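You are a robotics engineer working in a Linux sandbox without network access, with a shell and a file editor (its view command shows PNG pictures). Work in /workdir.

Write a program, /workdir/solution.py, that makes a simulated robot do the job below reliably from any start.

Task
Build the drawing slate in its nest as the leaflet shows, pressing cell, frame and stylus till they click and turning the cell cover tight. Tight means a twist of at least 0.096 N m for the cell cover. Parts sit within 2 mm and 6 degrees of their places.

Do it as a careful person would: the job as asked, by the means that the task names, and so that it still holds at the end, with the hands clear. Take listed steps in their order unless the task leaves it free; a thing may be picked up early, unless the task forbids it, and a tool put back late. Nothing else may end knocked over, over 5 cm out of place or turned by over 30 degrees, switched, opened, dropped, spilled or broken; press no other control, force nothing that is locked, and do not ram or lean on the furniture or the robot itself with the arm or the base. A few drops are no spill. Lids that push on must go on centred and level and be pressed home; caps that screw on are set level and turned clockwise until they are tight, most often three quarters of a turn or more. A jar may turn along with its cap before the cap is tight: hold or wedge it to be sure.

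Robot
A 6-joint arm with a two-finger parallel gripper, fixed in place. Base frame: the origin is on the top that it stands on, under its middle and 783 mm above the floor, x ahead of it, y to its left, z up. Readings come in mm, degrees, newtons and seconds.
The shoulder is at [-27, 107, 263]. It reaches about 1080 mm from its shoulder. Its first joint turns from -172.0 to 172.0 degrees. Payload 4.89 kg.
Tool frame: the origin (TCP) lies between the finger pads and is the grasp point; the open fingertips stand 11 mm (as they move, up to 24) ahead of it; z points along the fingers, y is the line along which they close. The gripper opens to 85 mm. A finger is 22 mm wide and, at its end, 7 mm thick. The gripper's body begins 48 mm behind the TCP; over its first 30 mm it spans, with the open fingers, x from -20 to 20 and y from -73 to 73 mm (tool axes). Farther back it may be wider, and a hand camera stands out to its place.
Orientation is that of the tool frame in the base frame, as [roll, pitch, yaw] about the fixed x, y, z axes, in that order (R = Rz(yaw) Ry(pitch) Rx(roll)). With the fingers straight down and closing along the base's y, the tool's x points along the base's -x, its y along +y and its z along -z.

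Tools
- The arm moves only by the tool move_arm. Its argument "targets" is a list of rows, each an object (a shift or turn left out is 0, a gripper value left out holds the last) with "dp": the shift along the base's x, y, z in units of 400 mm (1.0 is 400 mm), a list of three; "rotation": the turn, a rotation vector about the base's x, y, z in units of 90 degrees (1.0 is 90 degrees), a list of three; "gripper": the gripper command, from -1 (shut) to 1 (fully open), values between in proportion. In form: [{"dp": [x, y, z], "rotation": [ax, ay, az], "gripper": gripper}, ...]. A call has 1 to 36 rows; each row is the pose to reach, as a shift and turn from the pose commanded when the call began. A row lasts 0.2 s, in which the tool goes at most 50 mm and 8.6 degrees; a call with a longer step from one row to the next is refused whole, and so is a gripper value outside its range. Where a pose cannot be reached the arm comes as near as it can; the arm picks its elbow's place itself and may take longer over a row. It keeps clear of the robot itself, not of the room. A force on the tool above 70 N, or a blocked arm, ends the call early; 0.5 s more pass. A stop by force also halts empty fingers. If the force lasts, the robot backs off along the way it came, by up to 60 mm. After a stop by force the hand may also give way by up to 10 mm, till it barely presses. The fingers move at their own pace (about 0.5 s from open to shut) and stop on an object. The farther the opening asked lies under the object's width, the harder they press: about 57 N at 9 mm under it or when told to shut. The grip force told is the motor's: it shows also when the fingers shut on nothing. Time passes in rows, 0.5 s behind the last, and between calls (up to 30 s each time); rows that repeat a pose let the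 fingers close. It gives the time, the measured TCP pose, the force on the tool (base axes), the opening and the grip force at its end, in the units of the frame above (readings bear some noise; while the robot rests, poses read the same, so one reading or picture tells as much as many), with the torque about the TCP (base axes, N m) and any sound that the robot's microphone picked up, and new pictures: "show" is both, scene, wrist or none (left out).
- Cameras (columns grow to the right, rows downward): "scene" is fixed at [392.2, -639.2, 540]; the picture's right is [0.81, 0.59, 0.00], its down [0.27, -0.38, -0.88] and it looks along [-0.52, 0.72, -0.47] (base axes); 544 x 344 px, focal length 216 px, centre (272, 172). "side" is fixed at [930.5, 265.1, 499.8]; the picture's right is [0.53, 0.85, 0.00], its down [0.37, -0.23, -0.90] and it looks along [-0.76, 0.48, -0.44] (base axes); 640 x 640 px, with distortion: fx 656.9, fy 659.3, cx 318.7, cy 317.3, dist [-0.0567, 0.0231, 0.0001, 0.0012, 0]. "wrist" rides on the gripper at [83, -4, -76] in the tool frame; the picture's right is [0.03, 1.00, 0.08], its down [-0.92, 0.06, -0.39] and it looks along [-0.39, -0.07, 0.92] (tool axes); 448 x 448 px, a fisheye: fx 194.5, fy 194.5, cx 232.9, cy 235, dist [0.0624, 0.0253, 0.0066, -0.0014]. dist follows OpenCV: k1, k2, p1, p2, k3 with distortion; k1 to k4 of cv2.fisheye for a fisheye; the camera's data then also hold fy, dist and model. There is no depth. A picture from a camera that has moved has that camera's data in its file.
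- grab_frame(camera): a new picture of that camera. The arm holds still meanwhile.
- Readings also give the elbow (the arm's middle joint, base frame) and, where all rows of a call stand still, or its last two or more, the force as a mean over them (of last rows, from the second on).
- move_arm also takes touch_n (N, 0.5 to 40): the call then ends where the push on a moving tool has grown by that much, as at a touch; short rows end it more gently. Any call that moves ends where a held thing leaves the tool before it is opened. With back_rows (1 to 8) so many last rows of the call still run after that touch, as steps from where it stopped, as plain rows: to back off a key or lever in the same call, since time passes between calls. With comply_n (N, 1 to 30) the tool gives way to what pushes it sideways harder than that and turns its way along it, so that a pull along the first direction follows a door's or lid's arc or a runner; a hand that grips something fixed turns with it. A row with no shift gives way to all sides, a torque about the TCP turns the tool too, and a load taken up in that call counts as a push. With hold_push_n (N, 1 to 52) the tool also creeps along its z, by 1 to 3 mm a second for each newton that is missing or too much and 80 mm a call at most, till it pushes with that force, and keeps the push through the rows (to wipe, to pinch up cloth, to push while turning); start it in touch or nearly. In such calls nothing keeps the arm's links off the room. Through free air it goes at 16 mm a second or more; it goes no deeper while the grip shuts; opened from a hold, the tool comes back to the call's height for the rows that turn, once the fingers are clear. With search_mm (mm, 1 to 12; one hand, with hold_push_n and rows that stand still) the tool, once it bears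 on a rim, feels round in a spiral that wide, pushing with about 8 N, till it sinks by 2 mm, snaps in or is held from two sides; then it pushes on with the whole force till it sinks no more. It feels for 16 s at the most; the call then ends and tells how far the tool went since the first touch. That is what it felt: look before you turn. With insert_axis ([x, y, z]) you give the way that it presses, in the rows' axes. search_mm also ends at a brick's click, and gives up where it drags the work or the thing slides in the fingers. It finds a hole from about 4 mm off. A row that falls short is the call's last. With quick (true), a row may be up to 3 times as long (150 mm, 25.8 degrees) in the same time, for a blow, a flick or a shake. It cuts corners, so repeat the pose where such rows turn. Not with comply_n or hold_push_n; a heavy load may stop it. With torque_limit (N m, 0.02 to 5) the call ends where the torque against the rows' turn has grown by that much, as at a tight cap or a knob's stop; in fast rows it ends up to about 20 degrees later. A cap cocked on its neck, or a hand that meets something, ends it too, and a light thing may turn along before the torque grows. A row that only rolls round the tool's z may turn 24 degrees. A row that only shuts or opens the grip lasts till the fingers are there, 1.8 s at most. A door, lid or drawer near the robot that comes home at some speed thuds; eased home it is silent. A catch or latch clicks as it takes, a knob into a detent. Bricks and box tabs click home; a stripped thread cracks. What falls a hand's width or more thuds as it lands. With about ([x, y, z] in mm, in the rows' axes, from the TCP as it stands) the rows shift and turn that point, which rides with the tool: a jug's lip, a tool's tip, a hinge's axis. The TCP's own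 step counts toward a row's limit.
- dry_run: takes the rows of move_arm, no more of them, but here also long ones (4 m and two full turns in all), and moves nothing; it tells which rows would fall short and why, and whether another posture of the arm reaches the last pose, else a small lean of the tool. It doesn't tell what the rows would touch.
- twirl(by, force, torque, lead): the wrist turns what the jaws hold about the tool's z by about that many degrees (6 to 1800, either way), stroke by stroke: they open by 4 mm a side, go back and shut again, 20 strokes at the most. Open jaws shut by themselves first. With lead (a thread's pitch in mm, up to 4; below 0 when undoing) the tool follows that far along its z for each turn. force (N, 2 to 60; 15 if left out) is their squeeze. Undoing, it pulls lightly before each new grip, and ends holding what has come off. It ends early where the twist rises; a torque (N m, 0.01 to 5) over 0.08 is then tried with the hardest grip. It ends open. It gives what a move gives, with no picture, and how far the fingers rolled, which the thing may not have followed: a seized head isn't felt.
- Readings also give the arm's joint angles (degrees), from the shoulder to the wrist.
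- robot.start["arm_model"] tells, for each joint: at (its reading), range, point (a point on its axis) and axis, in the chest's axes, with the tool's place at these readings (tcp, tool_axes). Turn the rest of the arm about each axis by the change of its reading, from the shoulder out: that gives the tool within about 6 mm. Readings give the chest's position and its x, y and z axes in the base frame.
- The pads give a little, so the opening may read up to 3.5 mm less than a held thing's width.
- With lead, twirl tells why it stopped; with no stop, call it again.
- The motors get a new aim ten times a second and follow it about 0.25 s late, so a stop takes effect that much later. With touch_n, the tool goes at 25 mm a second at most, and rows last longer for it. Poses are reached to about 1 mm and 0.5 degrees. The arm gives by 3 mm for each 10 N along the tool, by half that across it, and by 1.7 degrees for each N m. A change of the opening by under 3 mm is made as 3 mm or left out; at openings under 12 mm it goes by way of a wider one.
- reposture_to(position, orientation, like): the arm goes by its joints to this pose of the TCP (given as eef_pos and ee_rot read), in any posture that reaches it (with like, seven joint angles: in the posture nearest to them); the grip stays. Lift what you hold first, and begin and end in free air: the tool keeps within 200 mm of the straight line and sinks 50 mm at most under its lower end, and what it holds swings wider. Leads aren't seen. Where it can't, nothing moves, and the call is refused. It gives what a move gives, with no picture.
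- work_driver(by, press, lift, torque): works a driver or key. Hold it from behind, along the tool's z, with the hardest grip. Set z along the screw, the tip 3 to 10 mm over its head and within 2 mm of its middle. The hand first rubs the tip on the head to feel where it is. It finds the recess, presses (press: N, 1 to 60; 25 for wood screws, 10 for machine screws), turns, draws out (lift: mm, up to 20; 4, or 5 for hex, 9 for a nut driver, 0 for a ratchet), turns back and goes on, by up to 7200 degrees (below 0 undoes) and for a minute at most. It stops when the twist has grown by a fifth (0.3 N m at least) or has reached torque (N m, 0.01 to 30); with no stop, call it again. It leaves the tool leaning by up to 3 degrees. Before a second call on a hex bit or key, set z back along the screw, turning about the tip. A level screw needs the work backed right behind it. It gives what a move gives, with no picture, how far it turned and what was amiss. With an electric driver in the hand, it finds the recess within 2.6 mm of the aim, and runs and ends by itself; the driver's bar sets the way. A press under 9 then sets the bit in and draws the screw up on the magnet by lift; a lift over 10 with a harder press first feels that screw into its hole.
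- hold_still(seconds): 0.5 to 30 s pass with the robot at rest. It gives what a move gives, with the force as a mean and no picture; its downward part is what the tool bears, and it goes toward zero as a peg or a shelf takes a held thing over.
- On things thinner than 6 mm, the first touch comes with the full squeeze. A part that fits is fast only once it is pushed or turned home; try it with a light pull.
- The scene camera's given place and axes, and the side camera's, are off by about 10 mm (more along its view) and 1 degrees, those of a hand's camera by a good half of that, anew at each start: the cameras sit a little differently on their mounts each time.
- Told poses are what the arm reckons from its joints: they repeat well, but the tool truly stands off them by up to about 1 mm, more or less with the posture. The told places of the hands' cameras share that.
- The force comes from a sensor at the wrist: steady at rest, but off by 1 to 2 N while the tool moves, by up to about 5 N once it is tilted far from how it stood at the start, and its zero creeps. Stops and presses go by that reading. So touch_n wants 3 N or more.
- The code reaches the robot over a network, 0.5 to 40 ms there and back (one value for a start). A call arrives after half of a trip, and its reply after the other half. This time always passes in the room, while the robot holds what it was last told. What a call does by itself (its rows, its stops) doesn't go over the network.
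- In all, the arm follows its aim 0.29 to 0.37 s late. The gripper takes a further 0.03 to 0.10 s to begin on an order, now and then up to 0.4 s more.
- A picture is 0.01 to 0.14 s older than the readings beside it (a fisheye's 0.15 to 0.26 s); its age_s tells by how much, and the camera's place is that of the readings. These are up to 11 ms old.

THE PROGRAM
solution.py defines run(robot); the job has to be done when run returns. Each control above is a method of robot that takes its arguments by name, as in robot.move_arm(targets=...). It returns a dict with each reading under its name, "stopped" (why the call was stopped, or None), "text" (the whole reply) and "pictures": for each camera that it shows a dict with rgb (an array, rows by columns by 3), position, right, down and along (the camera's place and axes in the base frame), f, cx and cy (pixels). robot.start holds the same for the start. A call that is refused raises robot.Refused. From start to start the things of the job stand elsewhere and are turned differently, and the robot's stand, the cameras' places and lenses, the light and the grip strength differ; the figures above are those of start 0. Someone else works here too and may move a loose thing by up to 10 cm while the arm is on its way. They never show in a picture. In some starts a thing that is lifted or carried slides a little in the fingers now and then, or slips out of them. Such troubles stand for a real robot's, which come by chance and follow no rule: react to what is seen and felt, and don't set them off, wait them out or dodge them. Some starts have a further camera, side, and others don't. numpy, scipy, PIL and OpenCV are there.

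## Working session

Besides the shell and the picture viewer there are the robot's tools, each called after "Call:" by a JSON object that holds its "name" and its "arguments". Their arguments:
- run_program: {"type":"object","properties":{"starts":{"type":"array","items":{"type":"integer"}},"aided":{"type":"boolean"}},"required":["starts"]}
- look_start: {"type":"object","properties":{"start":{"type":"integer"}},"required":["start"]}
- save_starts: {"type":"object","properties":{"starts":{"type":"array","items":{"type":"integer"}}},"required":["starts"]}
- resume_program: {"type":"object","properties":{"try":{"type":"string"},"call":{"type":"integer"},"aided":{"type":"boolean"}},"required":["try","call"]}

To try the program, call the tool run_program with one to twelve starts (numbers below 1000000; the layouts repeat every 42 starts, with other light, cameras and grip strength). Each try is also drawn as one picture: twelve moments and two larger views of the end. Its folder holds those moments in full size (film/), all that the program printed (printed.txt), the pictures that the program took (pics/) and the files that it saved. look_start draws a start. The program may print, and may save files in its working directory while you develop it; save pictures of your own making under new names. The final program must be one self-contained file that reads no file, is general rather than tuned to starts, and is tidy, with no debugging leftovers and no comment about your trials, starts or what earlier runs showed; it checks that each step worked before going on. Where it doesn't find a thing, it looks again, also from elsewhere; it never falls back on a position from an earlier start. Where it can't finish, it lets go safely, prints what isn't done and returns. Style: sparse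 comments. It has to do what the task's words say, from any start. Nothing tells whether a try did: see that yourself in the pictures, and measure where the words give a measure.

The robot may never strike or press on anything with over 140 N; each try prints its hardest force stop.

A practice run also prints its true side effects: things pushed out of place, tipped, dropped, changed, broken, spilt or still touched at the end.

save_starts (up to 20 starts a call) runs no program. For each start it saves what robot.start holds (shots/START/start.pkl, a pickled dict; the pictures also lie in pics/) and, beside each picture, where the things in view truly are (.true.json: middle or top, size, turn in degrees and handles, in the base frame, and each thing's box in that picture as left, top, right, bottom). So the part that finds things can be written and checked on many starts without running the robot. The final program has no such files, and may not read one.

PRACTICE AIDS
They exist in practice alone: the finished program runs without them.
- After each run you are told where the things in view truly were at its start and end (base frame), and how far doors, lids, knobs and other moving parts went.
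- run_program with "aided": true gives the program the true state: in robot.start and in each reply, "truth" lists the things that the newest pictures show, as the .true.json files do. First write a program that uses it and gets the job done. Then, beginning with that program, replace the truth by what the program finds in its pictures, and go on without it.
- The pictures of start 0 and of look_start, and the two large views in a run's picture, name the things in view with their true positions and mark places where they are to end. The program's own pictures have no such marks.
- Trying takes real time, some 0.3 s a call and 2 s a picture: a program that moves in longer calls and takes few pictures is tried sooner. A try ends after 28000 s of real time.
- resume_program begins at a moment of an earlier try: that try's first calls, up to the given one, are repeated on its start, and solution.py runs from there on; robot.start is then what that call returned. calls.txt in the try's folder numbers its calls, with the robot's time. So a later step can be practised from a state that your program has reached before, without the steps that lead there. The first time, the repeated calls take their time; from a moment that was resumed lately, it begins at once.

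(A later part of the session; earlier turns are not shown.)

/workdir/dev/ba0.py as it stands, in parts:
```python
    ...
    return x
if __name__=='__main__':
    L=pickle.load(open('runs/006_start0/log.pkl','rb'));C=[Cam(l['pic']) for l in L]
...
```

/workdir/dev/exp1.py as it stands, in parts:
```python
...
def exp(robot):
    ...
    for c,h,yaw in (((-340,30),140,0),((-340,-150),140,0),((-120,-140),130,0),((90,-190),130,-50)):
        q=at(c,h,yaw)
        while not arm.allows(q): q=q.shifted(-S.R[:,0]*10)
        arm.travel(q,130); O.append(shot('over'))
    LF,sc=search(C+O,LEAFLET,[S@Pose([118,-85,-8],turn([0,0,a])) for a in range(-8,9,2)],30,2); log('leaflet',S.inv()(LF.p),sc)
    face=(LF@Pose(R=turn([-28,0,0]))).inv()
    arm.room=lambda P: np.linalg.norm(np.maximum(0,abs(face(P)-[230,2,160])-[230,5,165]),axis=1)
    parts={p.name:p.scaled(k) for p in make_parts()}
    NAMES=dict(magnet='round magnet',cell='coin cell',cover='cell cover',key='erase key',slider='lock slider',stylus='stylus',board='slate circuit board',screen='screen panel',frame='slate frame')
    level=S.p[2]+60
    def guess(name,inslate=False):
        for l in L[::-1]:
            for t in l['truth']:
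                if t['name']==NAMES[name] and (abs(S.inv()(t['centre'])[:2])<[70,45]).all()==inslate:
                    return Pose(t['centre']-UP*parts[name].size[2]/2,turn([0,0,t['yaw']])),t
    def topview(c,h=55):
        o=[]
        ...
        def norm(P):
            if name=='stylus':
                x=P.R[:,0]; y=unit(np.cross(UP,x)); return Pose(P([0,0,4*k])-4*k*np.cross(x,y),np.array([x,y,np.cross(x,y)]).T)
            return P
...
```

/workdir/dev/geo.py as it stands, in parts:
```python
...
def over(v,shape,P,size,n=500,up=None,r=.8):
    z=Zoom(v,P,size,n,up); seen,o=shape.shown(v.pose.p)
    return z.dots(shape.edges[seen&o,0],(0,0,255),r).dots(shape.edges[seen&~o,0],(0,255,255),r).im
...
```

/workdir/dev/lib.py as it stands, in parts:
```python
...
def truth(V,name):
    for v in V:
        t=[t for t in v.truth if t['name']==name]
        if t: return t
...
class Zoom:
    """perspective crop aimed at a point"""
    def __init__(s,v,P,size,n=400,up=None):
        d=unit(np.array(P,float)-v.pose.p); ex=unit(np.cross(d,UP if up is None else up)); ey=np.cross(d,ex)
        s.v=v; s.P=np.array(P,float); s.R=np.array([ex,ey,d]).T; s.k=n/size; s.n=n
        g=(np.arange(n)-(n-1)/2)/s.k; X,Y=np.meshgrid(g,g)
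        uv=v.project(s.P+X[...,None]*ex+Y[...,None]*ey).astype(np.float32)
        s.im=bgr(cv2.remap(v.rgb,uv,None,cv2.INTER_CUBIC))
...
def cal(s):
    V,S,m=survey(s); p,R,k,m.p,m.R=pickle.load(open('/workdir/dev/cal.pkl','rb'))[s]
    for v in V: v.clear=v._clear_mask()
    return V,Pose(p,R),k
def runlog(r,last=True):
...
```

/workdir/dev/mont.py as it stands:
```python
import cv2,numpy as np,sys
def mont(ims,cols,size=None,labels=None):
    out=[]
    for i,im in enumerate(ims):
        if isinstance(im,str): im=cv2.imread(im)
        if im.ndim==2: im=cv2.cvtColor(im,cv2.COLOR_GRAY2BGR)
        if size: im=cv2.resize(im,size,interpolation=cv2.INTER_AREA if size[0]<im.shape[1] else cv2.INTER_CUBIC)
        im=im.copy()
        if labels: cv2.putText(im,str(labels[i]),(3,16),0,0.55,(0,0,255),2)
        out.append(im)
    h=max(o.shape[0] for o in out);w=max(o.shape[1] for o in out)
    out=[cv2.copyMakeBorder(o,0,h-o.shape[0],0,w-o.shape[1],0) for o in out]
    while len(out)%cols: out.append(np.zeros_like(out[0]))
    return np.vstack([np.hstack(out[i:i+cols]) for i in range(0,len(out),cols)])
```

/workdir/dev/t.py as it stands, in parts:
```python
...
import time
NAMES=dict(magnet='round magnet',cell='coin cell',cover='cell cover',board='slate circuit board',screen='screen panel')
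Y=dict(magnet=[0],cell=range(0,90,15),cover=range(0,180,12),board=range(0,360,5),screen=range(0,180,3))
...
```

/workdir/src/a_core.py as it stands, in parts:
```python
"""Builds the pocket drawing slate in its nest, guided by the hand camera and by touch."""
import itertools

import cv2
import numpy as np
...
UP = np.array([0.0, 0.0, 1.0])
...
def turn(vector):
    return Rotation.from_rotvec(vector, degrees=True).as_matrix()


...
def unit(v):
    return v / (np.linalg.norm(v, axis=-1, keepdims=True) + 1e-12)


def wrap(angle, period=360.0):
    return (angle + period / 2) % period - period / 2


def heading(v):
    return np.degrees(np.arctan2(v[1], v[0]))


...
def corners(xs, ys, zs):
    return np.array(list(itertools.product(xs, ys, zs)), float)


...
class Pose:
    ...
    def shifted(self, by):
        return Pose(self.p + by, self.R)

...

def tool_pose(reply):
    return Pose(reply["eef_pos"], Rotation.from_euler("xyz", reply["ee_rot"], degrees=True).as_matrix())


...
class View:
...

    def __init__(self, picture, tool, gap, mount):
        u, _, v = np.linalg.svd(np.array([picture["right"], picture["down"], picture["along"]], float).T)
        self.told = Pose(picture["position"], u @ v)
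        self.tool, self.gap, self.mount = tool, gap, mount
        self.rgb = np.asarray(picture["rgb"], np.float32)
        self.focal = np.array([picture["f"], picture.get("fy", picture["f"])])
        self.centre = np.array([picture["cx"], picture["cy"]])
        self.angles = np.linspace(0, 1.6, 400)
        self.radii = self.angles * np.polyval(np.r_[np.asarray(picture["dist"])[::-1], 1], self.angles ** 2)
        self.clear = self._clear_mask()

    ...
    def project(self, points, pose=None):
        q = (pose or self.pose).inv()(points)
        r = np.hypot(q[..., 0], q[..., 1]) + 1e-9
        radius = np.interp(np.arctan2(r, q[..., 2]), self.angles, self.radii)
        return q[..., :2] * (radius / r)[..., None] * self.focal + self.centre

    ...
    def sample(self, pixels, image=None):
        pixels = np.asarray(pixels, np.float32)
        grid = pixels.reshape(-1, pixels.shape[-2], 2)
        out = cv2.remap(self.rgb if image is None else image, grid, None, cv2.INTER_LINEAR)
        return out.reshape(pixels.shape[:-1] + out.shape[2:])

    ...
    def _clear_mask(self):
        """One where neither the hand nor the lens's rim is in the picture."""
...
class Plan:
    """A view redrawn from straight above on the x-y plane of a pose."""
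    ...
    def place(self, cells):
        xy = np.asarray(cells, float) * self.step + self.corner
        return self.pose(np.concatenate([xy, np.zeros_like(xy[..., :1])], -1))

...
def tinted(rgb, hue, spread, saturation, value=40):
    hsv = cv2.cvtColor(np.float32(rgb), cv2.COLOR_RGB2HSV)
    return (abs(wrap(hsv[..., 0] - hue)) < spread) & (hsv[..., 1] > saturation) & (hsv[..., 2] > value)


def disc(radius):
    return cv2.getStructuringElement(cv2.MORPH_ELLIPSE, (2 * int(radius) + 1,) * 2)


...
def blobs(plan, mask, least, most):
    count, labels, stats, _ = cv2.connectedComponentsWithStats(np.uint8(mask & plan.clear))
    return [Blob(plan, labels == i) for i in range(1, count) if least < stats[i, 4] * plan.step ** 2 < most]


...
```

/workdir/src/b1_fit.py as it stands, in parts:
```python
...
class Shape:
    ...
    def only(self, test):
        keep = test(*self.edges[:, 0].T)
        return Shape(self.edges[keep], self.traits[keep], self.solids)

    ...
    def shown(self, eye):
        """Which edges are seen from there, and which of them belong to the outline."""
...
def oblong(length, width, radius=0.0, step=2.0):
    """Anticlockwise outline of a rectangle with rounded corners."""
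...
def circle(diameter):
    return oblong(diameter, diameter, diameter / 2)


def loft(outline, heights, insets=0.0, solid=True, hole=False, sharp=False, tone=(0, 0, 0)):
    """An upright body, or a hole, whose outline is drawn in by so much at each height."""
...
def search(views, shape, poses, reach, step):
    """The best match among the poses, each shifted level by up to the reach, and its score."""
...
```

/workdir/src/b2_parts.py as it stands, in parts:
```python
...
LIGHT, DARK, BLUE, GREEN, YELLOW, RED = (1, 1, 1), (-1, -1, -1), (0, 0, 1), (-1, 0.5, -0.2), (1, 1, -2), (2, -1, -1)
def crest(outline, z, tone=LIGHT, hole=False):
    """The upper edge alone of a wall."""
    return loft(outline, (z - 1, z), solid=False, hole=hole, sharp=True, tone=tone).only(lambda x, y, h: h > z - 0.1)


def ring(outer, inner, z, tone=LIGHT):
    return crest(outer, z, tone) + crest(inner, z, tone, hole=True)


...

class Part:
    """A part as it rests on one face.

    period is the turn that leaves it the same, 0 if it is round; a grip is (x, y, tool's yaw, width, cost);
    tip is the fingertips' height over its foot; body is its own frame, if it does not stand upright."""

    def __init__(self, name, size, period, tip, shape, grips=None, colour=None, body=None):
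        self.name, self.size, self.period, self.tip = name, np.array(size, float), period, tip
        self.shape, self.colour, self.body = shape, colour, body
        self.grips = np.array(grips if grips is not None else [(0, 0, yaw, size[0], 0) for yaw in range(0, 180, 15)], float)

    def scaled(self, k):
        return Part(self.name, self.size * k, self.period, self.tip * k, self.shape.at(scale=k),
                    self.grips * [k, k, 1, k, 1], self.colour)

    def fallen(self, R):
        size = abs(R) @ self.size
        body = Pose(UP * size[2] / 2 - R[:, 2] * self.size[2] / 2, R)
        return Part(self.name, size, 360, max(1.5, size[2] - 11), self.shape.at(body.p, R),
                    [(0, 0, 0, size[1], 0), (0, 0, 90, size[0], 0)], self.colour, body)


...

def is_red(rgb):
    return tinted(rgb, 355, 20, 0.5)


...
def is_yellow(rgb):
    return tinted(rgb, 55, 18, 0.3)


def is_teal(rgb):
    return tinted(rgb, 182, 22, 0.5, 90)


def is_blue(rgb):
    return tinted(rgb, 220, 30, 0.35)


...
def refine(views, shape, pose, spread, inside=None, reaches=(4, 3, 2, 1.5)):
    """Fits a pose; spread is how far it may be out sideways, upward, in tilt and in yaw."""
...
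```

View /workdir/v/a.png

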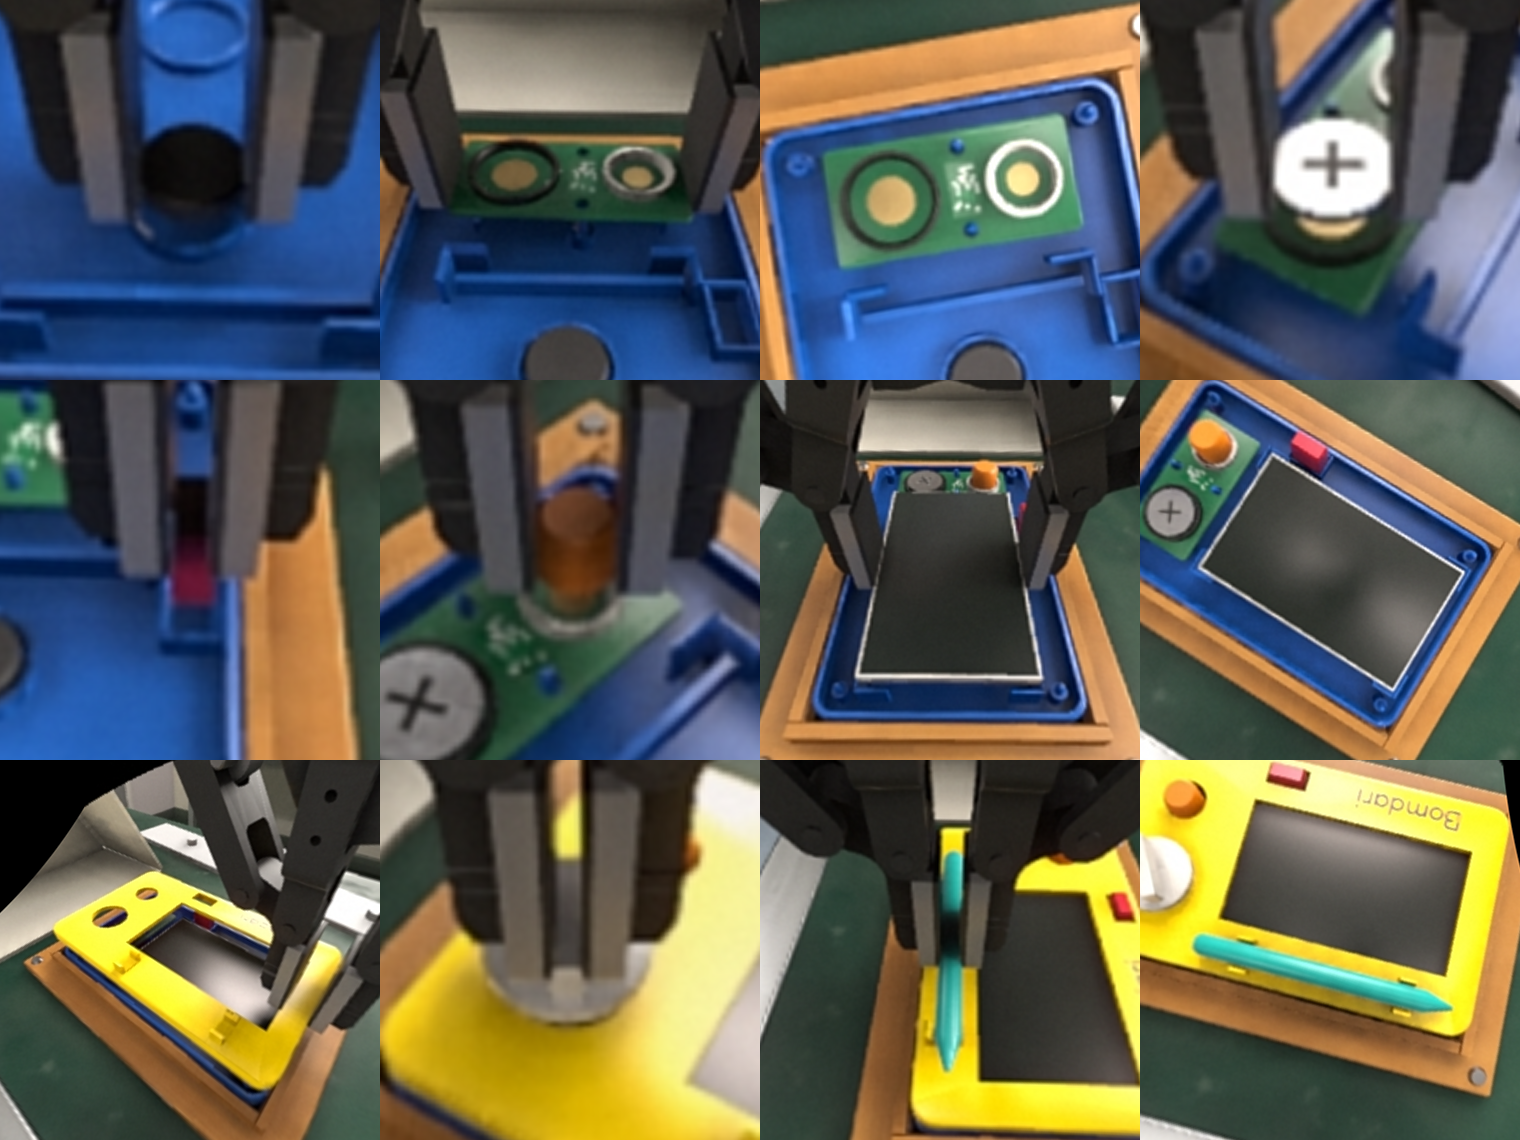

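```bash
cd /workdir && python - <<'E'
s=open('src/b2_parts.py').read()
a=s.index('class Part:'); b=s.index('def is_red')
s=s[:a]+'''@dataclass
class Part:
    """A part as it rests on one face."""
    name: str
    size: tuple
    shape: Shape
    period: int             # the turn that leaves it the same, 0 if it is round
    grips: list             # x, y, the fingertips' height, the tool's yaw, width, cost
    yaws: range = range(1)  # the turns to try when matching it
    colour: object = None
    fair: float = 0.5       # the score from which a close match counts
    sunk: float = 0.0       # how much of it the seat hides
    body: Pose = None       # its own frame, if it lies on its side

    def scaled(self, k):
        return replace(self, size=np.multiply(self.size, k), shape=self.shape.at(scale=k), sunk=self.sunk * k,
                       grips=np.multiply(self.grips, [k, k, k, 1, k, 1]))

    def postures(self):
        lying = []
        for axis in {"key": [(0, 90, 0)], "slider": [(0, 90, 0), (90, 0, 0)]}.get(self.name, []):
            R = turn(axis)
            size = abs(R) @ self.size
            body, tip = Pose(UP * size[2] / 2 - R[:, 2] * self.size[2] / 2, R), size[2] * 0.22
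            lying.append(replace(self, size=size, shape=self.shape.at(body.p, R), period=360, yaws=range(0, 180, 10), body=body,
                                 grips=np.array([(0, 0, tip, 0, size[1], 0), (0, 0, tip, 90, size[0], 0)])))
        return [self] + lying


def round_grips(width, tip, y=0.0, cost=0.0):
    return [(0, y, tip, yaw, width, cost) for yaw in range(0, 180, 15)]


def make_parts(k):
    stroke = crest(oblong(10, 1.7, step=0.7), 3.3, DARK).only(lambda x, y, z: abs(x) > 1)
    cell = loft(circle(20), (0, 3.2)) + stroke + stroke.at(R=turn([0, 0, 90]))
    magnet = loft(circle(18), (0, 0.6, 4.4, 5), (0.6, 0, 0, 0.6))
    board = (loft(oblong(30, 62, 1.5), (0, 1.6), tone=GREEN) + ring(circle(24.7), circle(21.5), 3.6, DARK).at((0, 15.5, 0))
             + ring(circle(18.7), circle(16.1), 4.6).at((0, -18.2, 0)))
    screen = crest(oblong(94, 55.7), 4, DARK)
    slider = loft(oblong(14, 7, step=1.2), (0, 15.5, 17), (0, 0, 0.8), tone=RED)
    key = loft(circle(14), (0, 11.2, 12.6), (0, 0, 1.2), tone=(1, 0, -1))
    frame = loft(oblong(150, 91.7, 7, 3), (0, 5.6, 6.6), (0, 0, 1.2), solid=False, tone=YELLOW)
    for hole, x, y in ((oblong(88.5, 50, step=3), -18, 0), (circle(23.7), 53, 15.5), (circle(16.8), 53, -18.2),
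                       (oblong(17, 9.4), 16, -37.8)):
        frame += crest(hole, 6.6, YELLOW, hole=True).at((x, y, 0))
    fin = loft(oblong(25, 4.7, step=1.2), (5.8, 13.6), sharp=True, tone=LIGHT).only(lambda x, y, z: z > 13)
    cover = loft(circle(28.2), (3.5, 5.8)) + fin
    stylus = loft(circle(8), (-47, -37.5, 45, 47), (3.3, 0, 0, 1.3), tone=(-2, 1, 1)).at((0, 0, 4), turn([0, 90, 0]))
    rails = [(x, y, 3, 0, 20.9, abs(x) / 10) for x, y in ((-6, -35.4), (-20, -35.4), (-40, -35.4), (-6, 35.4), (-28, 35.4))]
    parts = [Part("magnet", (18, 18, 5), magnet, 0, round_grips(18, 1.8), fair=0.5, sunk=3),
             Part("board", (30, 62, 4.6), board, 360, [(-2, 0, -1.5, 0, 62, 0)] + round_grips(18.7, 2.2, -18.2, 14),
                  range(0, 360, 5), fair=0.27),
             Part("cell", (20, 20, 3.2), cell, 0, round_grips(20, 0.9), range(0, 90, 15), fair=0.33, sunk=2),
             Part("slider", (14, 7, 17), slider, 180, [(0, 0, 9.5, 0, 7, 0), (0, 0, 11.5, 90, 14, 6)], range(0, 180, 10),
                  is_red, sunk=7),
             Part("key", (14, 14, 12.6), key, 0, round_grips(14, 5), colour=is_orange, sunk=3.5),
             Part("screen", (96, 58, 4), screen, 180, [(x, 0, -0.5, 0, 58, abs(x) / 3) for x in (0, -8, 8)], range(0, 180, 3),
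                  fair=0.6),
             Part("frame", (150, 92, 6.6), frame, 360, rails + [(-68.6, 0, 3, 90, 12.8, 8)], range(0, 360, 180), is_yellow),
             Part("cover", (28, 28, 13.6), cover, 0, round_grips(28.2, 2.2), range(0, 180, 12), fair=0.4),
             Part("stylus", (94, 8, 8), stylus, 360, [(x, 0, 1.5, 0, 8, abs(x) / 4) for x in (0, -12, 12)], range(0, 360, 180),
                  is_teal)]
    return {part.name: part.scaled(k) for part in parts}


'''+s[b:]
s=s.replace('''def is_blue''','''def is_green(rgb):
    return tinted(rgb, 150, 28, 0.35, 90)


def is_grey(rgb):
    return rgb.min(-1) > 0.72 * rgb.max(-1)


def is_blue''')
open('src/b2_parts.py','w').write(s)
s=open('src/a_core.py').read().replace('import itertools\n','import itertools\nfrom dataclasses import dataclass, replace\n'); open('src/a_core.py','w').write(s)
E
cat > src/b3_spot.py <<'E'
# ---------------------------------------------------------------- spotting parts

def sweep(plan, shape, yaws):
    """How well a shape's upper edges match at each place of a plan, and at which yaw."""
    smooth = cv2.GaussianBlur(plan.rgb, (0, 0), 0.7)
    slopes = np.stack([cv2.Sobel(smooth, -1, *order, scale=0.25) for order in ((1, 0), (0, 1))])
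    size = np.sqrt((slopes ** 2).sum((0, 3))) + 10
    tones, kinds, counts = np.unique(shape.tone, axis=0, return_inverse=True, return_counts=True)
    maps, scores, pad, n = {}, [], int(60 / plan.step), len(size)
    for yaw in yaws:
        sums = np.zeros((len(tones), n, n), np.float32)
        for (point, _, normal, _), kind in zip(shape.edges @ turn([0, 0, yaw]).T, kinds.ravel()):
            way, tone = round(heading(normal) / 15) % 24, np.float32(unit(tones[kind]))
            if (way, kind) not in maps:
                across, along = np.tensordot(np.float32(turn([0, 0, 180 - 15 * way])[:2, :2]), slopes, 1)
                step = (across @ tone if tone.any() else np.linalg.norm(across, axis=-1)) - 0.7 * np.linalg.norm(along, axis=-1)
                maps[way, kind] = np.pad(np.maximum(-0.2, step / size) * plan.clear / np.float32(counts[kind]), pad)
            column, row = np.int32(np.round(point[:2] / plan.step)) + pad
            sums[kind] += maps[way, kind][row:row + n, column:column + n]
        scores.append(np.sqrt(np.maximum(sums, 0)).mean(0) ** 2)
    return np.max(scores, 0), np.array(yaws)[np.argmax(scores, 0)]


def spot(view, part, level):
    """Where the part may lie on about that level, as rough poses with their scores."""
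    shape = part.shape.only(lambda x, y, z: part.shape.shown(1e4 * UP)[0])
    top = part.size[2] * 0.7 if part.colour else shape.edges[:, 0, 2].mean()
    height = view.pose.p[2] - level - top
    plan = Plan(view, Pose([*view.pose.p[:2], level + top]), 2.2 * height, height / 160)
    results = []
    if part.colour:
        mask = cv2.morphologyEx(np.uint8(part.colour(plan.rgb)), cv2.MORPH_OPEN, disc(2 / plan.step)) > 0
        area = part.size[0] * part.size[1]
        for blob in blobs(plan, mask, area / 8, area * 4):
            miss = min(abs(np.log(np.sort(p.size[:2]) / (blob.width, blob.length))).sum() for p in part.postures())
            results.append((np.exp(-0.7 * miss), Pose(blob.p - top * UP, turn([0, 0, blob.yaw]))))
        return sorted(results, key=lambda result: -result[0])

    def share(mask, size):
        return cv2.blur(np.float32(mask), (int(size / plan.step) | 1,) * 2)
    scores, yaws = sweep(plan, shape.only(lambda x, y, z: np.arange(len(x)) % (len(x) // 90 + 1) == 0), part.yaws)
    if part.name == "board":
        scores *= share(is_green(plan.rgb), 28) > 0.15
    else:
        scores *= share(is_grey(plan.rgb), part.size[1] * 0.6) > 0.85
        scores *= (part.name == "cover") | (share(is_yellow(plan.rgb), 30) < 0.35)
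    for _ in range(4):
        _, score, _, cell = cv2.minMaxLoc(scores)
        results.append((score, Pose(plan.place(cell) - top * UP, turn([0, 0, yaws[cell[::-1]]]))))
        cv2.circle(scores, cell, int(12 / plan.step), 0, -1)
    return [result for result in results if result[0] > part.fair / 2]


def levelled(part, pose):
    """The same pose, but with no roll about the stylus's own axis."""
    if part.name != "stylus":
        return pose
    side = unit(np.cross(UP, pose.R[:, 0]))
    R = np.array([pose.R[:, 0], side, np.cross(pose.R[:, 0], side)]).T
    return Pose(pose(UP * part.size[2] / 2) - R[:, 2] * part.size[2] / 2, R)


def polish(views, part, pose):
    """Fits a part from close by; a tilt is taken only where it plainly fits better."""
    flat, flat_found = refine(views, part.shape, pose, (1.5, 1.5, 0, 4))
    free, free_found = refine(views, part.shape, pose, (1.5, 1.5, 6, 4))
    if part.size[0] > 80 or free_found.mean() > flat_found.mean() + 0.08:
        return levelled(part, free), free_found
    return flat, flat_found


def measure(views, part, rough):
    """The posture, pose and match of a part that the first of several views has spotted."""
    ray = (rough.p - views[0].pose.p) / (rough.p - views[0].pose.p)[2]
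    results = []
    for posture in part.postures():
        if part.name in ("frame", "stylus"):
            for yaw in posture.yaws:
                pose, _ = refine(views, part.shape, rough @ spun(yaw), (4, 6, 8, 5), part.colour, (14, 14, 10, 7, 4))
                pose, found = polish(views, part, pose)
                telling = part.shape.only(lambda x, y, z: (abs(x) > 0.36 * part.size[0]) | (part.name == "frame"))
                results.append((search(views, telling, [pose], 0, 1)[1], part, pose, found))
        else:
            starts = [(rough @ spun(yaw)).shifted(ray * rise) for rise in range(-14, 15, 2)
                      for yaw in (posture.yaws if part.colour else [0])]
            pose, found = polish(views, posture, search(views, posture.shape, starts, 2, 1)[0])
            results.append((search(views, posture.shape, [pose], 0, 1)[1] + found.mean(), posture, pose, found))
    return max(results, key=lambda result: result[0])[1:]


E
python - <<'E'
s=open('/workdir/src/a_core.py').read()
s=s.replace('''def tool_pose''','''def spun(yaw, p=(0, 0, 0)):
    return Pose(p, turn([0, 0, yaw]))


def tool_pose''')
open('/workdir/src/a_core.py','w').write(s)
E
cat > dev/evalspot.py <<'E'
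from geo import *
import time
from multiprocessing import Pool
NAMES=dict(magnet='round magnet',cell='coin cell',cover='cell cover',key='erase key',slider='lock slider',stylus='stylus',board='slate circuit board',screen='screen panel',frame='slate frame')
LV=dict(magnet=5.5,cell=5.5,cover=-5,board=5.5,screen=5.5,key=-6,slider=-6,stylus=-6,frame=2)
def one(s):
    cv2.setNumThreads(1)
    V,S,k=cal(s); parts=make_parts(k); out=[]
    for i,v in enumerate(V[:-1]):
        for n in sys.argv[1:] or NAMES:
            if v.tag==NAMES[n]+':top' and V[i+1].tag==NAMES[n]+':pre':
                T=[t for t in v.truth if t['name']==NAMES[n]]
                if not T: continue
                t=min(T,key=lambda t:np.linalg.norm((t['centre']-v.pose.p)[:2])); c=np.array(t['centre']); t0=time.time()
                C=spot(v,parts[n],S.p[2]+LV[n]); near=[x for x in C if np.linalg.norm((x[1].p-c)[:2])<20]
                false=max([x[0] for x in C if min(np.linalg.norm((x[1].p-u['centre'])[:2]) for u in T)>20],default=0)
                if not near: out.append((n,s,i,None)); continue
                p,P,q=measure(V[i:i+2],parts[n],near[0][1])
                e=P(UP*(6.5*k if n=='frame' else p.size[2]/2))-c
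                out.append((n,s,i,[s,near[0][0],false,np.hypot(*e[:2]),e[2],wrap(P.yaw-t['yaw'],90 if p.body else p.period) if p.period and n!='key' else 0,(90 if p.body else P.tilt)-min(t['tilt'],180-t['tilt']),*q],over(v,p.shape.at(P.p,P.R),c,p.size.max()*1.6,250),over(V[i+1],p.shape.at(P.p,P.R),c,p.size.max()*1.6,250),time.time()-t0))
    return out
if __name__=='__main__':
    R=sum(Pool(2).map(one,range(36)),[]); ims=[]
    for n in sys.argv[1:] or NAMES:
        r=[x for x in R if x[0]==n and x[3]]; a=np.array([x[3] for x in r]); print(n,'missed',[x[1] for x in R if x[0]==n and not x[3]],'t %.1f'%np.mean([x[6] for x in r]),'(score false xy z yaw tilt q q)'); print(np.percentile(a[:,1:],[0,50,100],axis=0))
        for x,b in zip(r,a):
            if b[3]>2 or abs(b[4])>2 or abs(b[5])>3 or abs(b[6])>3.5 and n!='stylus' or min(b[7:])<.4:
                print('   bad',b); cv2.putText(x[4],f'{n} {x[1]}',(2,14),0,.5,(255,0,255),1); ims+=x[4:6]
    cv2.imwrite('v/a.png',mont(ims[:36],6))
E
time OMP_NUM_THREADS=1 python dev/evalspot.py
```

```text
magnet missed [] t 0.2 (score false xy z yaw tilt q q)
[[ 0.75  0.    0.08 -2.19  0.    0.    0.69  0.46]
 [ 0.84  0.52  0.53 -0.09  0.    0.    0.9   0.88]
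 [ 0.9   0.82  1.66  1.44  0.    2.06  0.93  0.93]]
   bad [25.    0.86  0.6   0.83 -2.19  0.    0.    0.91  0.9 ]
cell missed [] t 0.3 (score false xy z yaw tilt q q)
[[ 0.47  0.24  0.1  -1.96  0.    0.    0.4   0.33]
 [ 0.56  0.27  0.58  0.36  0.    0.    0.86  0.71]
 [ 0.66  0.33  1.61  1.69  0.    0.    0.94  0.83]]
   bad [29.    0.47  0.29  0.42  0.02  0.    0.    0.4   0.82]
   bad [31.    0.55  0.27  0.96  1.2   0.    0.    0.91  0.33]
cover missed [] t 0.3 (score false xy z yaw tilt q q)
[[ 0.36  0.    0.11 -1.53  0.   -1.94  0.53  0.32]
 [ 0.68  0.29  0.57 -0.47  0.    0.    0.74  0.72]
 [ 0.79  0.35  1.46  1.35  0.    0.    0.87  0.86]]
   bad [ 0.    0.67  0.33  0.37 -0.76  0.    0.    0.73  0.32]
key missed [] t 0.3 (score false xy z yaw tilt q q)
[[ 0.68  0.    0.02 -1.26  0.    0.    0.66  0.59]
 [ 0.87  0.15  0.69  0.2   0.    0.    0.87  0.78]
 [ 0.99  0.71  2.26  2.06  0.    6.56  0.92  0.88]]
   bad [ 2.    0.99  0.    0.8  -0.35  0.    6.56  0.87  0.88]
   bad [11.    0.87  0.    2.26 -0.3   0.    0.    0.71  0.72]
   bad [30.    0.96  0.    0.53  2.06  0.    4.56  0.89  0.64]
slider missed [] t 0.7 (score false xy z yaw tilt q q)
[[ 0.73  0.    0.09 -0.94 -2.    0.    0.52  0.58]
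 [ 0.81  0.    0.72  0.79 -0.22  0.    0.84  0.85]
 [ 0.95  0.    1.43  2.35 22.78  3.08  0.92  0.91]]
   bad [15.    0.73  0.    0.62  1.48 22.78  0.    0.8   0.83]
   bad [31.    0.81  0.    0.82  2.35 -1.58  0.    0.8   0.78]
stylus missed [16, 25] t 0.2 (score false xy z yaw tilt q q)
[[  0.61   0.     0.17  -0.78  -0.87 -74.92   0.32   0.44]
 [  0.88   0.     0.59   0.43   0.04  -1.72   0.84   0.82]
 [  0.99   0.37  24.68   2.43 179.66   1.05   0.91   0.9 ]]
   bad [  6.     0.77   0.    24.68   0.85 179.5  -14.77   0.43   0.46]
   bad [  8.     0.61   0.37   0.59   0.81 179.66 -14.49   0.66   0.62]
   bad [ 17.     0.95   0.     0.64  -0.02  -0.37 -11.56   0.32   0.45]
   bad [ 28.     0.76   0.     0.32   0.55 179.16 -12.95   0.67   0.72]
   bad [ 29.     0.92   0.34   0.17   2.43  -0.38 -14.19   0.8    0.83]
board missed [] t 0.7 (score false xy z yaw tilt q q)
[[ 0.36  0.    0.09 -2.39 -0.83  0.    0.55  0.48]
 [ 0.53  0.07  0.63 -1.5   0.23  0.    0.72  0.61]
 [ 0.64  0.17  1.29  0.01  1.1   0.    0.8   0.73]]
   bad [ 8.    0.51  0.    0.63 -2.16  0.56  0.    0.78  0.69]
   bad [15.    0.45  0.    0.73 -2.11  0.32  0.    0.57  0.58]
   bad [19.    0.54  0.14  0.86 -2.09 -0.07  0.    0.72  0.62]
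   bad [25.    0.43  0.    0.85 -2.39 -0.52  0.    0.75  0.66]
   bad [26.    0.57  0.15  0.61 -2.27 -0.    0.    0.74  0.65]
   bad [34.    0.52  0.14  0.14 -2.15  0.5   0.    0.8   0.56]
screen missed [] t 0.4 (score false xy z yaw tilt q q)
[[ 0.76  0.    0.1  -1.7  -1.02  0.06  0.83  0.64]
 [ 0.84  0.36  0.55 -0.42 -0.11  0.34  0.95  0.94]
 [ 0.9   0.46  1.28  1.28  0.66  1.01  0.97  0.97]]
frame missed [9] t 0.1 (score false xy z yaw tilt q q)
[[ 0.9   0.    0.04 -1.37 -1.06 -1.46  0.59  0.56]
 [ 0.95  0.    0.52 -0.56  0.02 -0.24  0.75  0.65]
 [ 0.99  0.37  1.34  1.81  1.17  0.96  0.87  0.82]]
real	1m31.464s
user	2m38.863s
sys	0m4.467s
```

View /workdir/v/a.png

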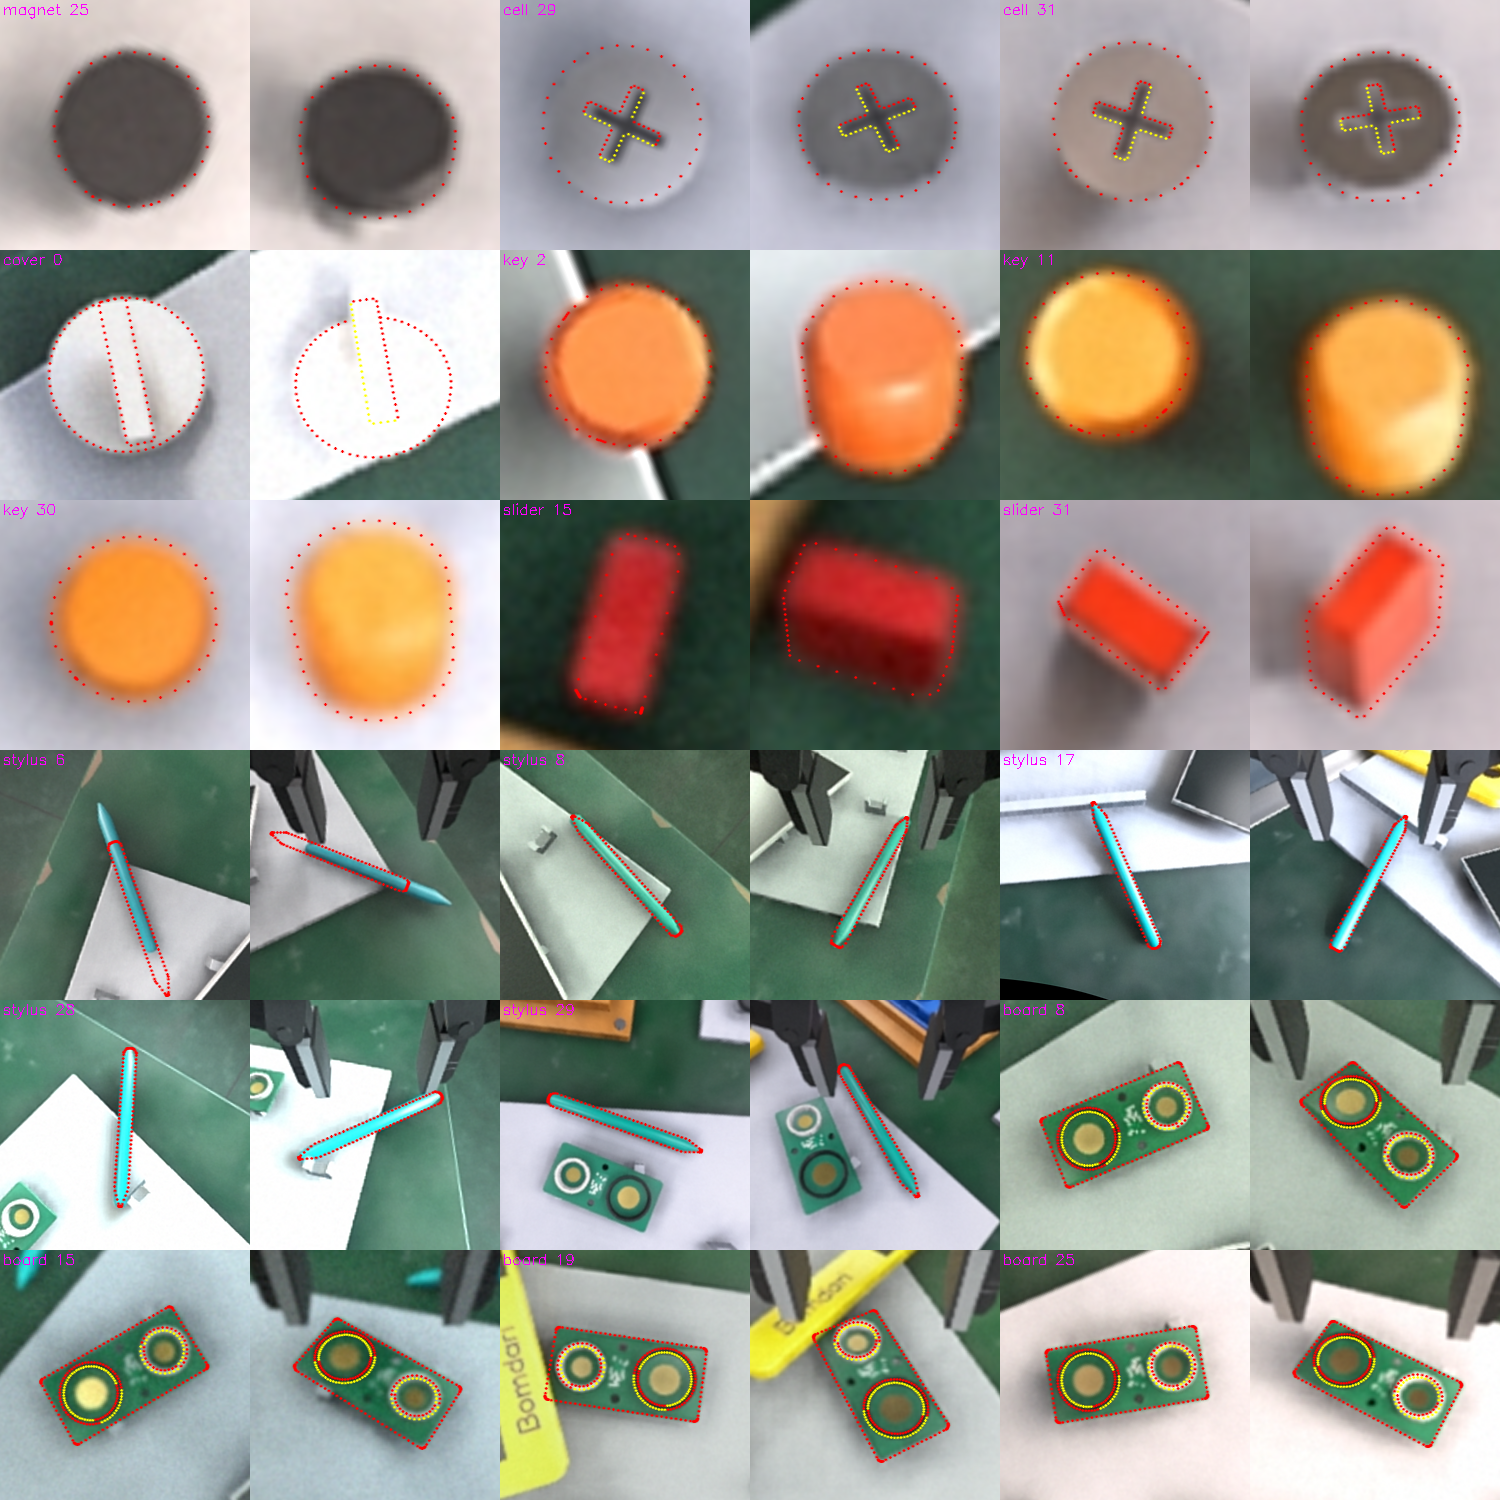

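```bash
cd /workdir && cat > dev/t2.py <<'E'
from geo import *
A=[];ims=[]
for s in range(36):
    V,S,k=cal(s)
    px=np.concatenate([v.rgb[v.clear>0] for v in V if v.tag in('nest',)])
    px=px[is_grey(px)&(px.min(1)>110)&(px.max(1)<245)]; g=np.median(px.mean(1,keepdims=True)/px,0)
    v=[v for v in V if v.tag=='stylus:top'][0]; t=truth([v],'stylus')[0]
    P=spun(t['yaw'],t['centre']); rgb=np.float32(v.rgb*g)
    def hsv(pts): return cv2.cvtColor(v.sample(v.project(P(pts)),rgb)[None],cv2.COLOR_RGB2HSV)[0]
    a=hsv(corners(range(-30,31,3),(-2,-1,0,1,2),[2]))
    n=[v for v in V if v.tag=='nest'][0]; tb=cv2.cvtColor(np.float32(n.sample(n.project(S(corners(range(-80,80,5),(-75,-85,75),[-8]))))*g)[None],cv2.COLOR_RGB2HSV)[0]
    A.append([s,*g,*np.percentile(a[:,0],(10,90)),*np.percentile(a[:,1],(10,50)),np.percentile(a[:,2],10),*np.percentile(tb,75,axis=0)])
    if s in (6,8,16,25,28,17): ims.append(Zoom(v,t['centre'],130,380).im)
    if s==9: v=[v for v in V if v.tag=='slate frame:top'][0]; ims.append(Zoom(v,truth([v],'slate frame')[0]['centre'],300,380).im)
A=np.array(A); print(np.percentile(A[:,1:],[0,5,50,95,100],axis=0)); print(A[[6,8,16,25,28,17]])
cv2.imwrite('v/a.png',mont(ims,4))
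E
python dev/t2.py
```

```text
[[  0.95   0.93   0.9   95.2  170.22   0.08   0.52 110.1  109.02   0.16  71.97]
 [  0.97   0.96   0.92 168.45 171.17   0.32   0.56 113.19 114.82   0.17  81.64]
 [  1.03   1.01   0.97 176.31 180.67   0.49   0.66 163.02 139.41   0.25 102.55]
 [  1.11   1.04   1.02 187.53 189.27   0.69   0.8  215.47 158.82   0.34 141.27]
 [  1.11   1.05   1.03 189.15 190.59   0.73   0.82 238.96 167.89   0.36 159.01]]
[[  6.     1.02   1.     0.99 184.59 186.2    0.41   0.59 144.97 144.11   0.3  115.98]
 [  8.     1.03   0.95   1.02 169.58 171.37   0.36   0.52 155.01 142.07   0.22 104.73]
 [ 16.     1.     1.04   0.97 174.13 179.3    0.44   0.66 195.34 136.08   0.25  90.97]
 [ 25.     1.     1.01   1.   185.22 187.21   0.27   0.56 112.08 115.14   0.23 112.56]
 [ 28.     1.11   0.97   0.97 179.48 181.04   0.5    0.71 238.96 136.32   0.19 159.01]
 [ 17.     1.11   1.01   0.94  95.2  180.32   0.08   0.71 165.6  138.46   0.18 141.24]]
```

View /workdir/v/a.png

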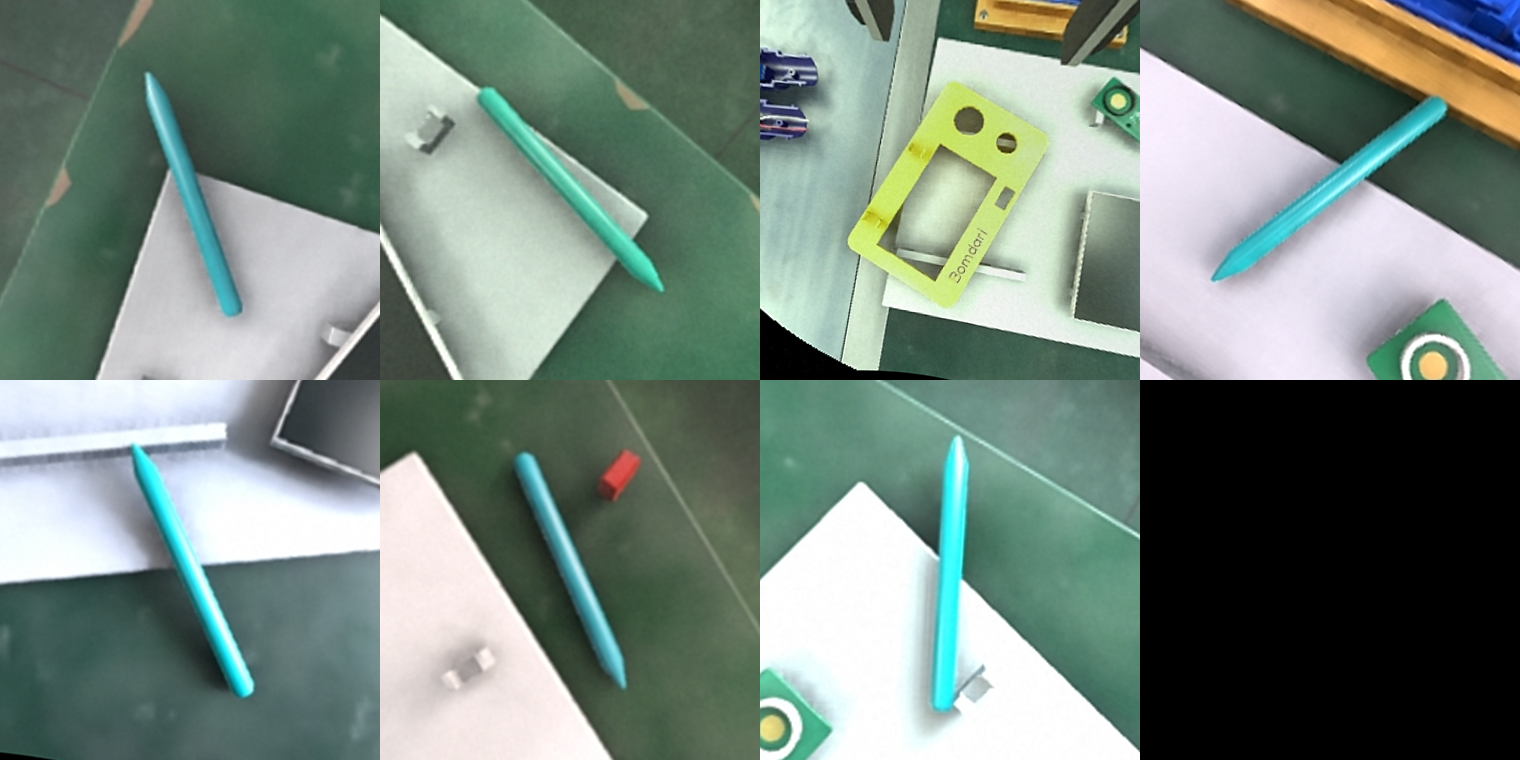

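```bash
cd /workdir && python - <<'E'
def sub(f,*pairs):
    s=open(f).read()
    for a,b in zip(pairs[::2],pairs[1::2]):
        assert s.count(a)==1,(f,a,s.count(a)); s=s.replace(a,b)
    open(f,'w').write(s)
open('dev/ed.py','w').write('''def sub(f,*pairs):
    s=open(f).read()
    for a,b in zip(pairs[::2],pairs[1::2]):
        assert s.count(a)==1,(f,a,s.count(a)); s=s.replace(a,b)
    open(f,'w').write(s)
def between(f,a,b,new):
    s=open(f).read(); assert s.count(a)==1,(a,s.count(a)); i=s.index(a); j=s.index(b,i+1) if b else len(s)
    open(f,'w').write(s[:i]+new+s[j:])
''')
sub('src/a_core.py','def __init__(self, picture, tool, gap, mount):','def __init__(self, picture, tool, gap, mount, balance=1.0):',
 'self.rgb = np.asarray(picture["rgb"], np.float32)','self.rgb = np.float32(np.asarray(picture["rgb"]) * balance)',
 '''def disc(radius):''','''def white_balance(view):
    colours = view.rgb[view.clear > 0]
    greys = colours[(colours.min(1) > np.maximum(110, 0.72 * colours.max(1))) & (colours.max(1) < 245)]
    return np.median(greys.mean(1, keepdims=True) / greys, 0) if len(greys) > 500 else np.ones(3)


def disc(radius):''')
sub('src/b2_parts.py','tinted(rgb, 182, 22, 0.5, 90)','tinted(rgb, 182, 20, 0.38, 95)','tinted(rgb, 55, 18, 0.3)','tinted(rgb, 56, 20, 0.25)')
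sub('src/b3_spot.py','''        mask = cv2.morphologyEx(np.uint8(part.colour(plan.rgb)), cv2.MORPH_OPEN, disc(2 / plan.step)) > 0
''','''        mask = cv2.medianBlur(np.uint8(part.colour(plan.rgb)), 3)
        for operation in (cv2.MORPH_CLOSE, cv2.MORPH_OPEN):
            mask = cv2.morphologyEx(mask, operation, disc(1.9 / plan.step))
''','blobs(plan, mask, area','blobs(plan, mask > 0, area',
'''                telling = part.shape.only(lambda x, y, z: (abs(x) > 0.36 * part.size[0]) | (part.name == "frame"))
                results.append((search(views, telling, [pose], 0, 1)[1], part, pose, found))
''','''                results.append((found.mean() + (bluntness(views, part, pose) if part.name == "stylus" else 0), part, pose, found))
''','''def polish(''','''def bluntness(views, stylus, pose):
    """How much fuller the stylus looks at its blunt end than at its point."""
    end = corners(np.linspace(0.42, 0.5, 12), np.linspace(-0.5, 0.5, 12), [0.5]) * stylus.size
    blunt, point = (np.mean([stylus.colour(view.sample(view.project(pose(end * [side, 1, 1])))) for view in views])
                    for side in (1, -1))
    return blunt - point


def polish(''')
sub('dev/lib.py','''    for v in V: v.clear=v._clear_mask()
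''','''    g=white_balance([v for v in V if v.tag=='nest'][0])
    for v in V: v.clear=v._clear_mask(); v.rgb=np.float32(v.rgb*g)
''')
E
time OMP_NUM_THREADS=1 python dev/evalspot.py stylus frame key slider
```

```text
multiprocessing.pool.RemoteTraceback: 
"""
Traceback (most recent call last):
  File "/workdir/dev/evalspot.py", line 18, in one
    p,P,q=measure(V[i:i+2],parts[n],near[0][1])
          ~~~~~~~^^^^^^^^^^^^^^^^^^^^^^^^^^^^^^
  File "/workdir/src/b3_spot.py", line 91, in measure
    results.append((found.mean() + (bluntness(views, part, pose) if part.name == "stylus" else 0), part, pose, found))
                                    ~~~~~~~~~^^^^^^^^^^^^^^^^^^^
  File "/workdir/src/b3_spot.py", line 68, in bluntness
    blunt, point = (np.mean([stylus.colour(view.sample(view.project(pose(end * [side, 1, 1])))) for view in views])
    ^^^^^^^^^^^^
  File "/workdir/src/b3_spot.py", line 68, in <genexpr>
    blunt, point = (np.mean([stylus.colour(view.sample(view.project(pose(end * [side, 1, 1])))) for view in views])
                             ~~~~~~~~~~~~~^^^^^^^^^^^^^^^^^^^^^^^^^^^^^^^^^^^^^^^^^^^^^^^^^^^^^
  File "/workdir/src/b2_parts.py", line 104, in is_teal
    return tinted(rgb, 182, 20, 0.38, 95)
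  File "/workdir/src/a_core.py", line 172, in tinted
    hsv = cv2.cvtColor(np.float32(rgb), cv2.COLOR_RGB2HSV)
cv2.error: OpenCV(4.12.0) /io/opencv/modules/imgproc/src/color.simd_helpers.hpp:92: error: (-15:Bad number of channels) in function 'cv::impl::{anonymous}::CvtHelper<VScn, VDcn, VDepth, sizePolicy>::CvtHelper(cv::InputArray, cv::OutputArray, int) [with VScn = cv::impl::{anonymous}::Set<3, 4>; VDcn = cv::impl::{anonymous}::Set<3>; VDepth = cv::impl::{anonymous}::Set<0, 5>; cv::impl::{anonymous}::SizePolicy sizePolicy = cv::impl::<unnamed>::NONE; cv::InputArray = const cv::_InputArray&; cv::OutputArray = const cv::_OutputArray&]'
> Invalid number of channels in input image:
>     'VScn::contains(scn)'
> where
>     'scn' is 1

"""

The above exception was the direct cause of the following exception:

Traceback (most recent call last):
  File "/workdir/dev/evalspot.py", line 23, in <module>
    R=sum(Pool(2).map(one,range(36)),[]); ims=[]
          ~~~~~~~~~~~^^^^^^^^^^^^^^^
cv2.error: OpenCV(4.12.0) /io/opencv/modules/imgproc/src/color.simd_helpers.hpp:92: error: (-15:Bad number of channels) in function 'cv::impl::{anonymous}::CvtHelper<VScn, VDcn, VDepth, sizePolicy>::CvtHelper(cv::InputArray, cv::OutputArray, int) [with VScn = cv::impl::{anonymous}::Set<3, 4>; VDcn = cv::impl::{anonymous}::Set<3>; VDepth = cv::impl::{anonymous}::Set<0, 5>; cv::impl::{anonymous}::SizePolicy sizePolicy = cv::impl::<unnamed>::NONE; cv::InputArray = const cv::_InputArray&; cv::OutputArray = const cv::_OutputArray&]'
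> Invalid number of channels in input image:
>     'VScn::contains(scn)'
> where
>     'scn' is 1


real	0m10.075s
user	0m19.227s
sys	0m0.313s
```

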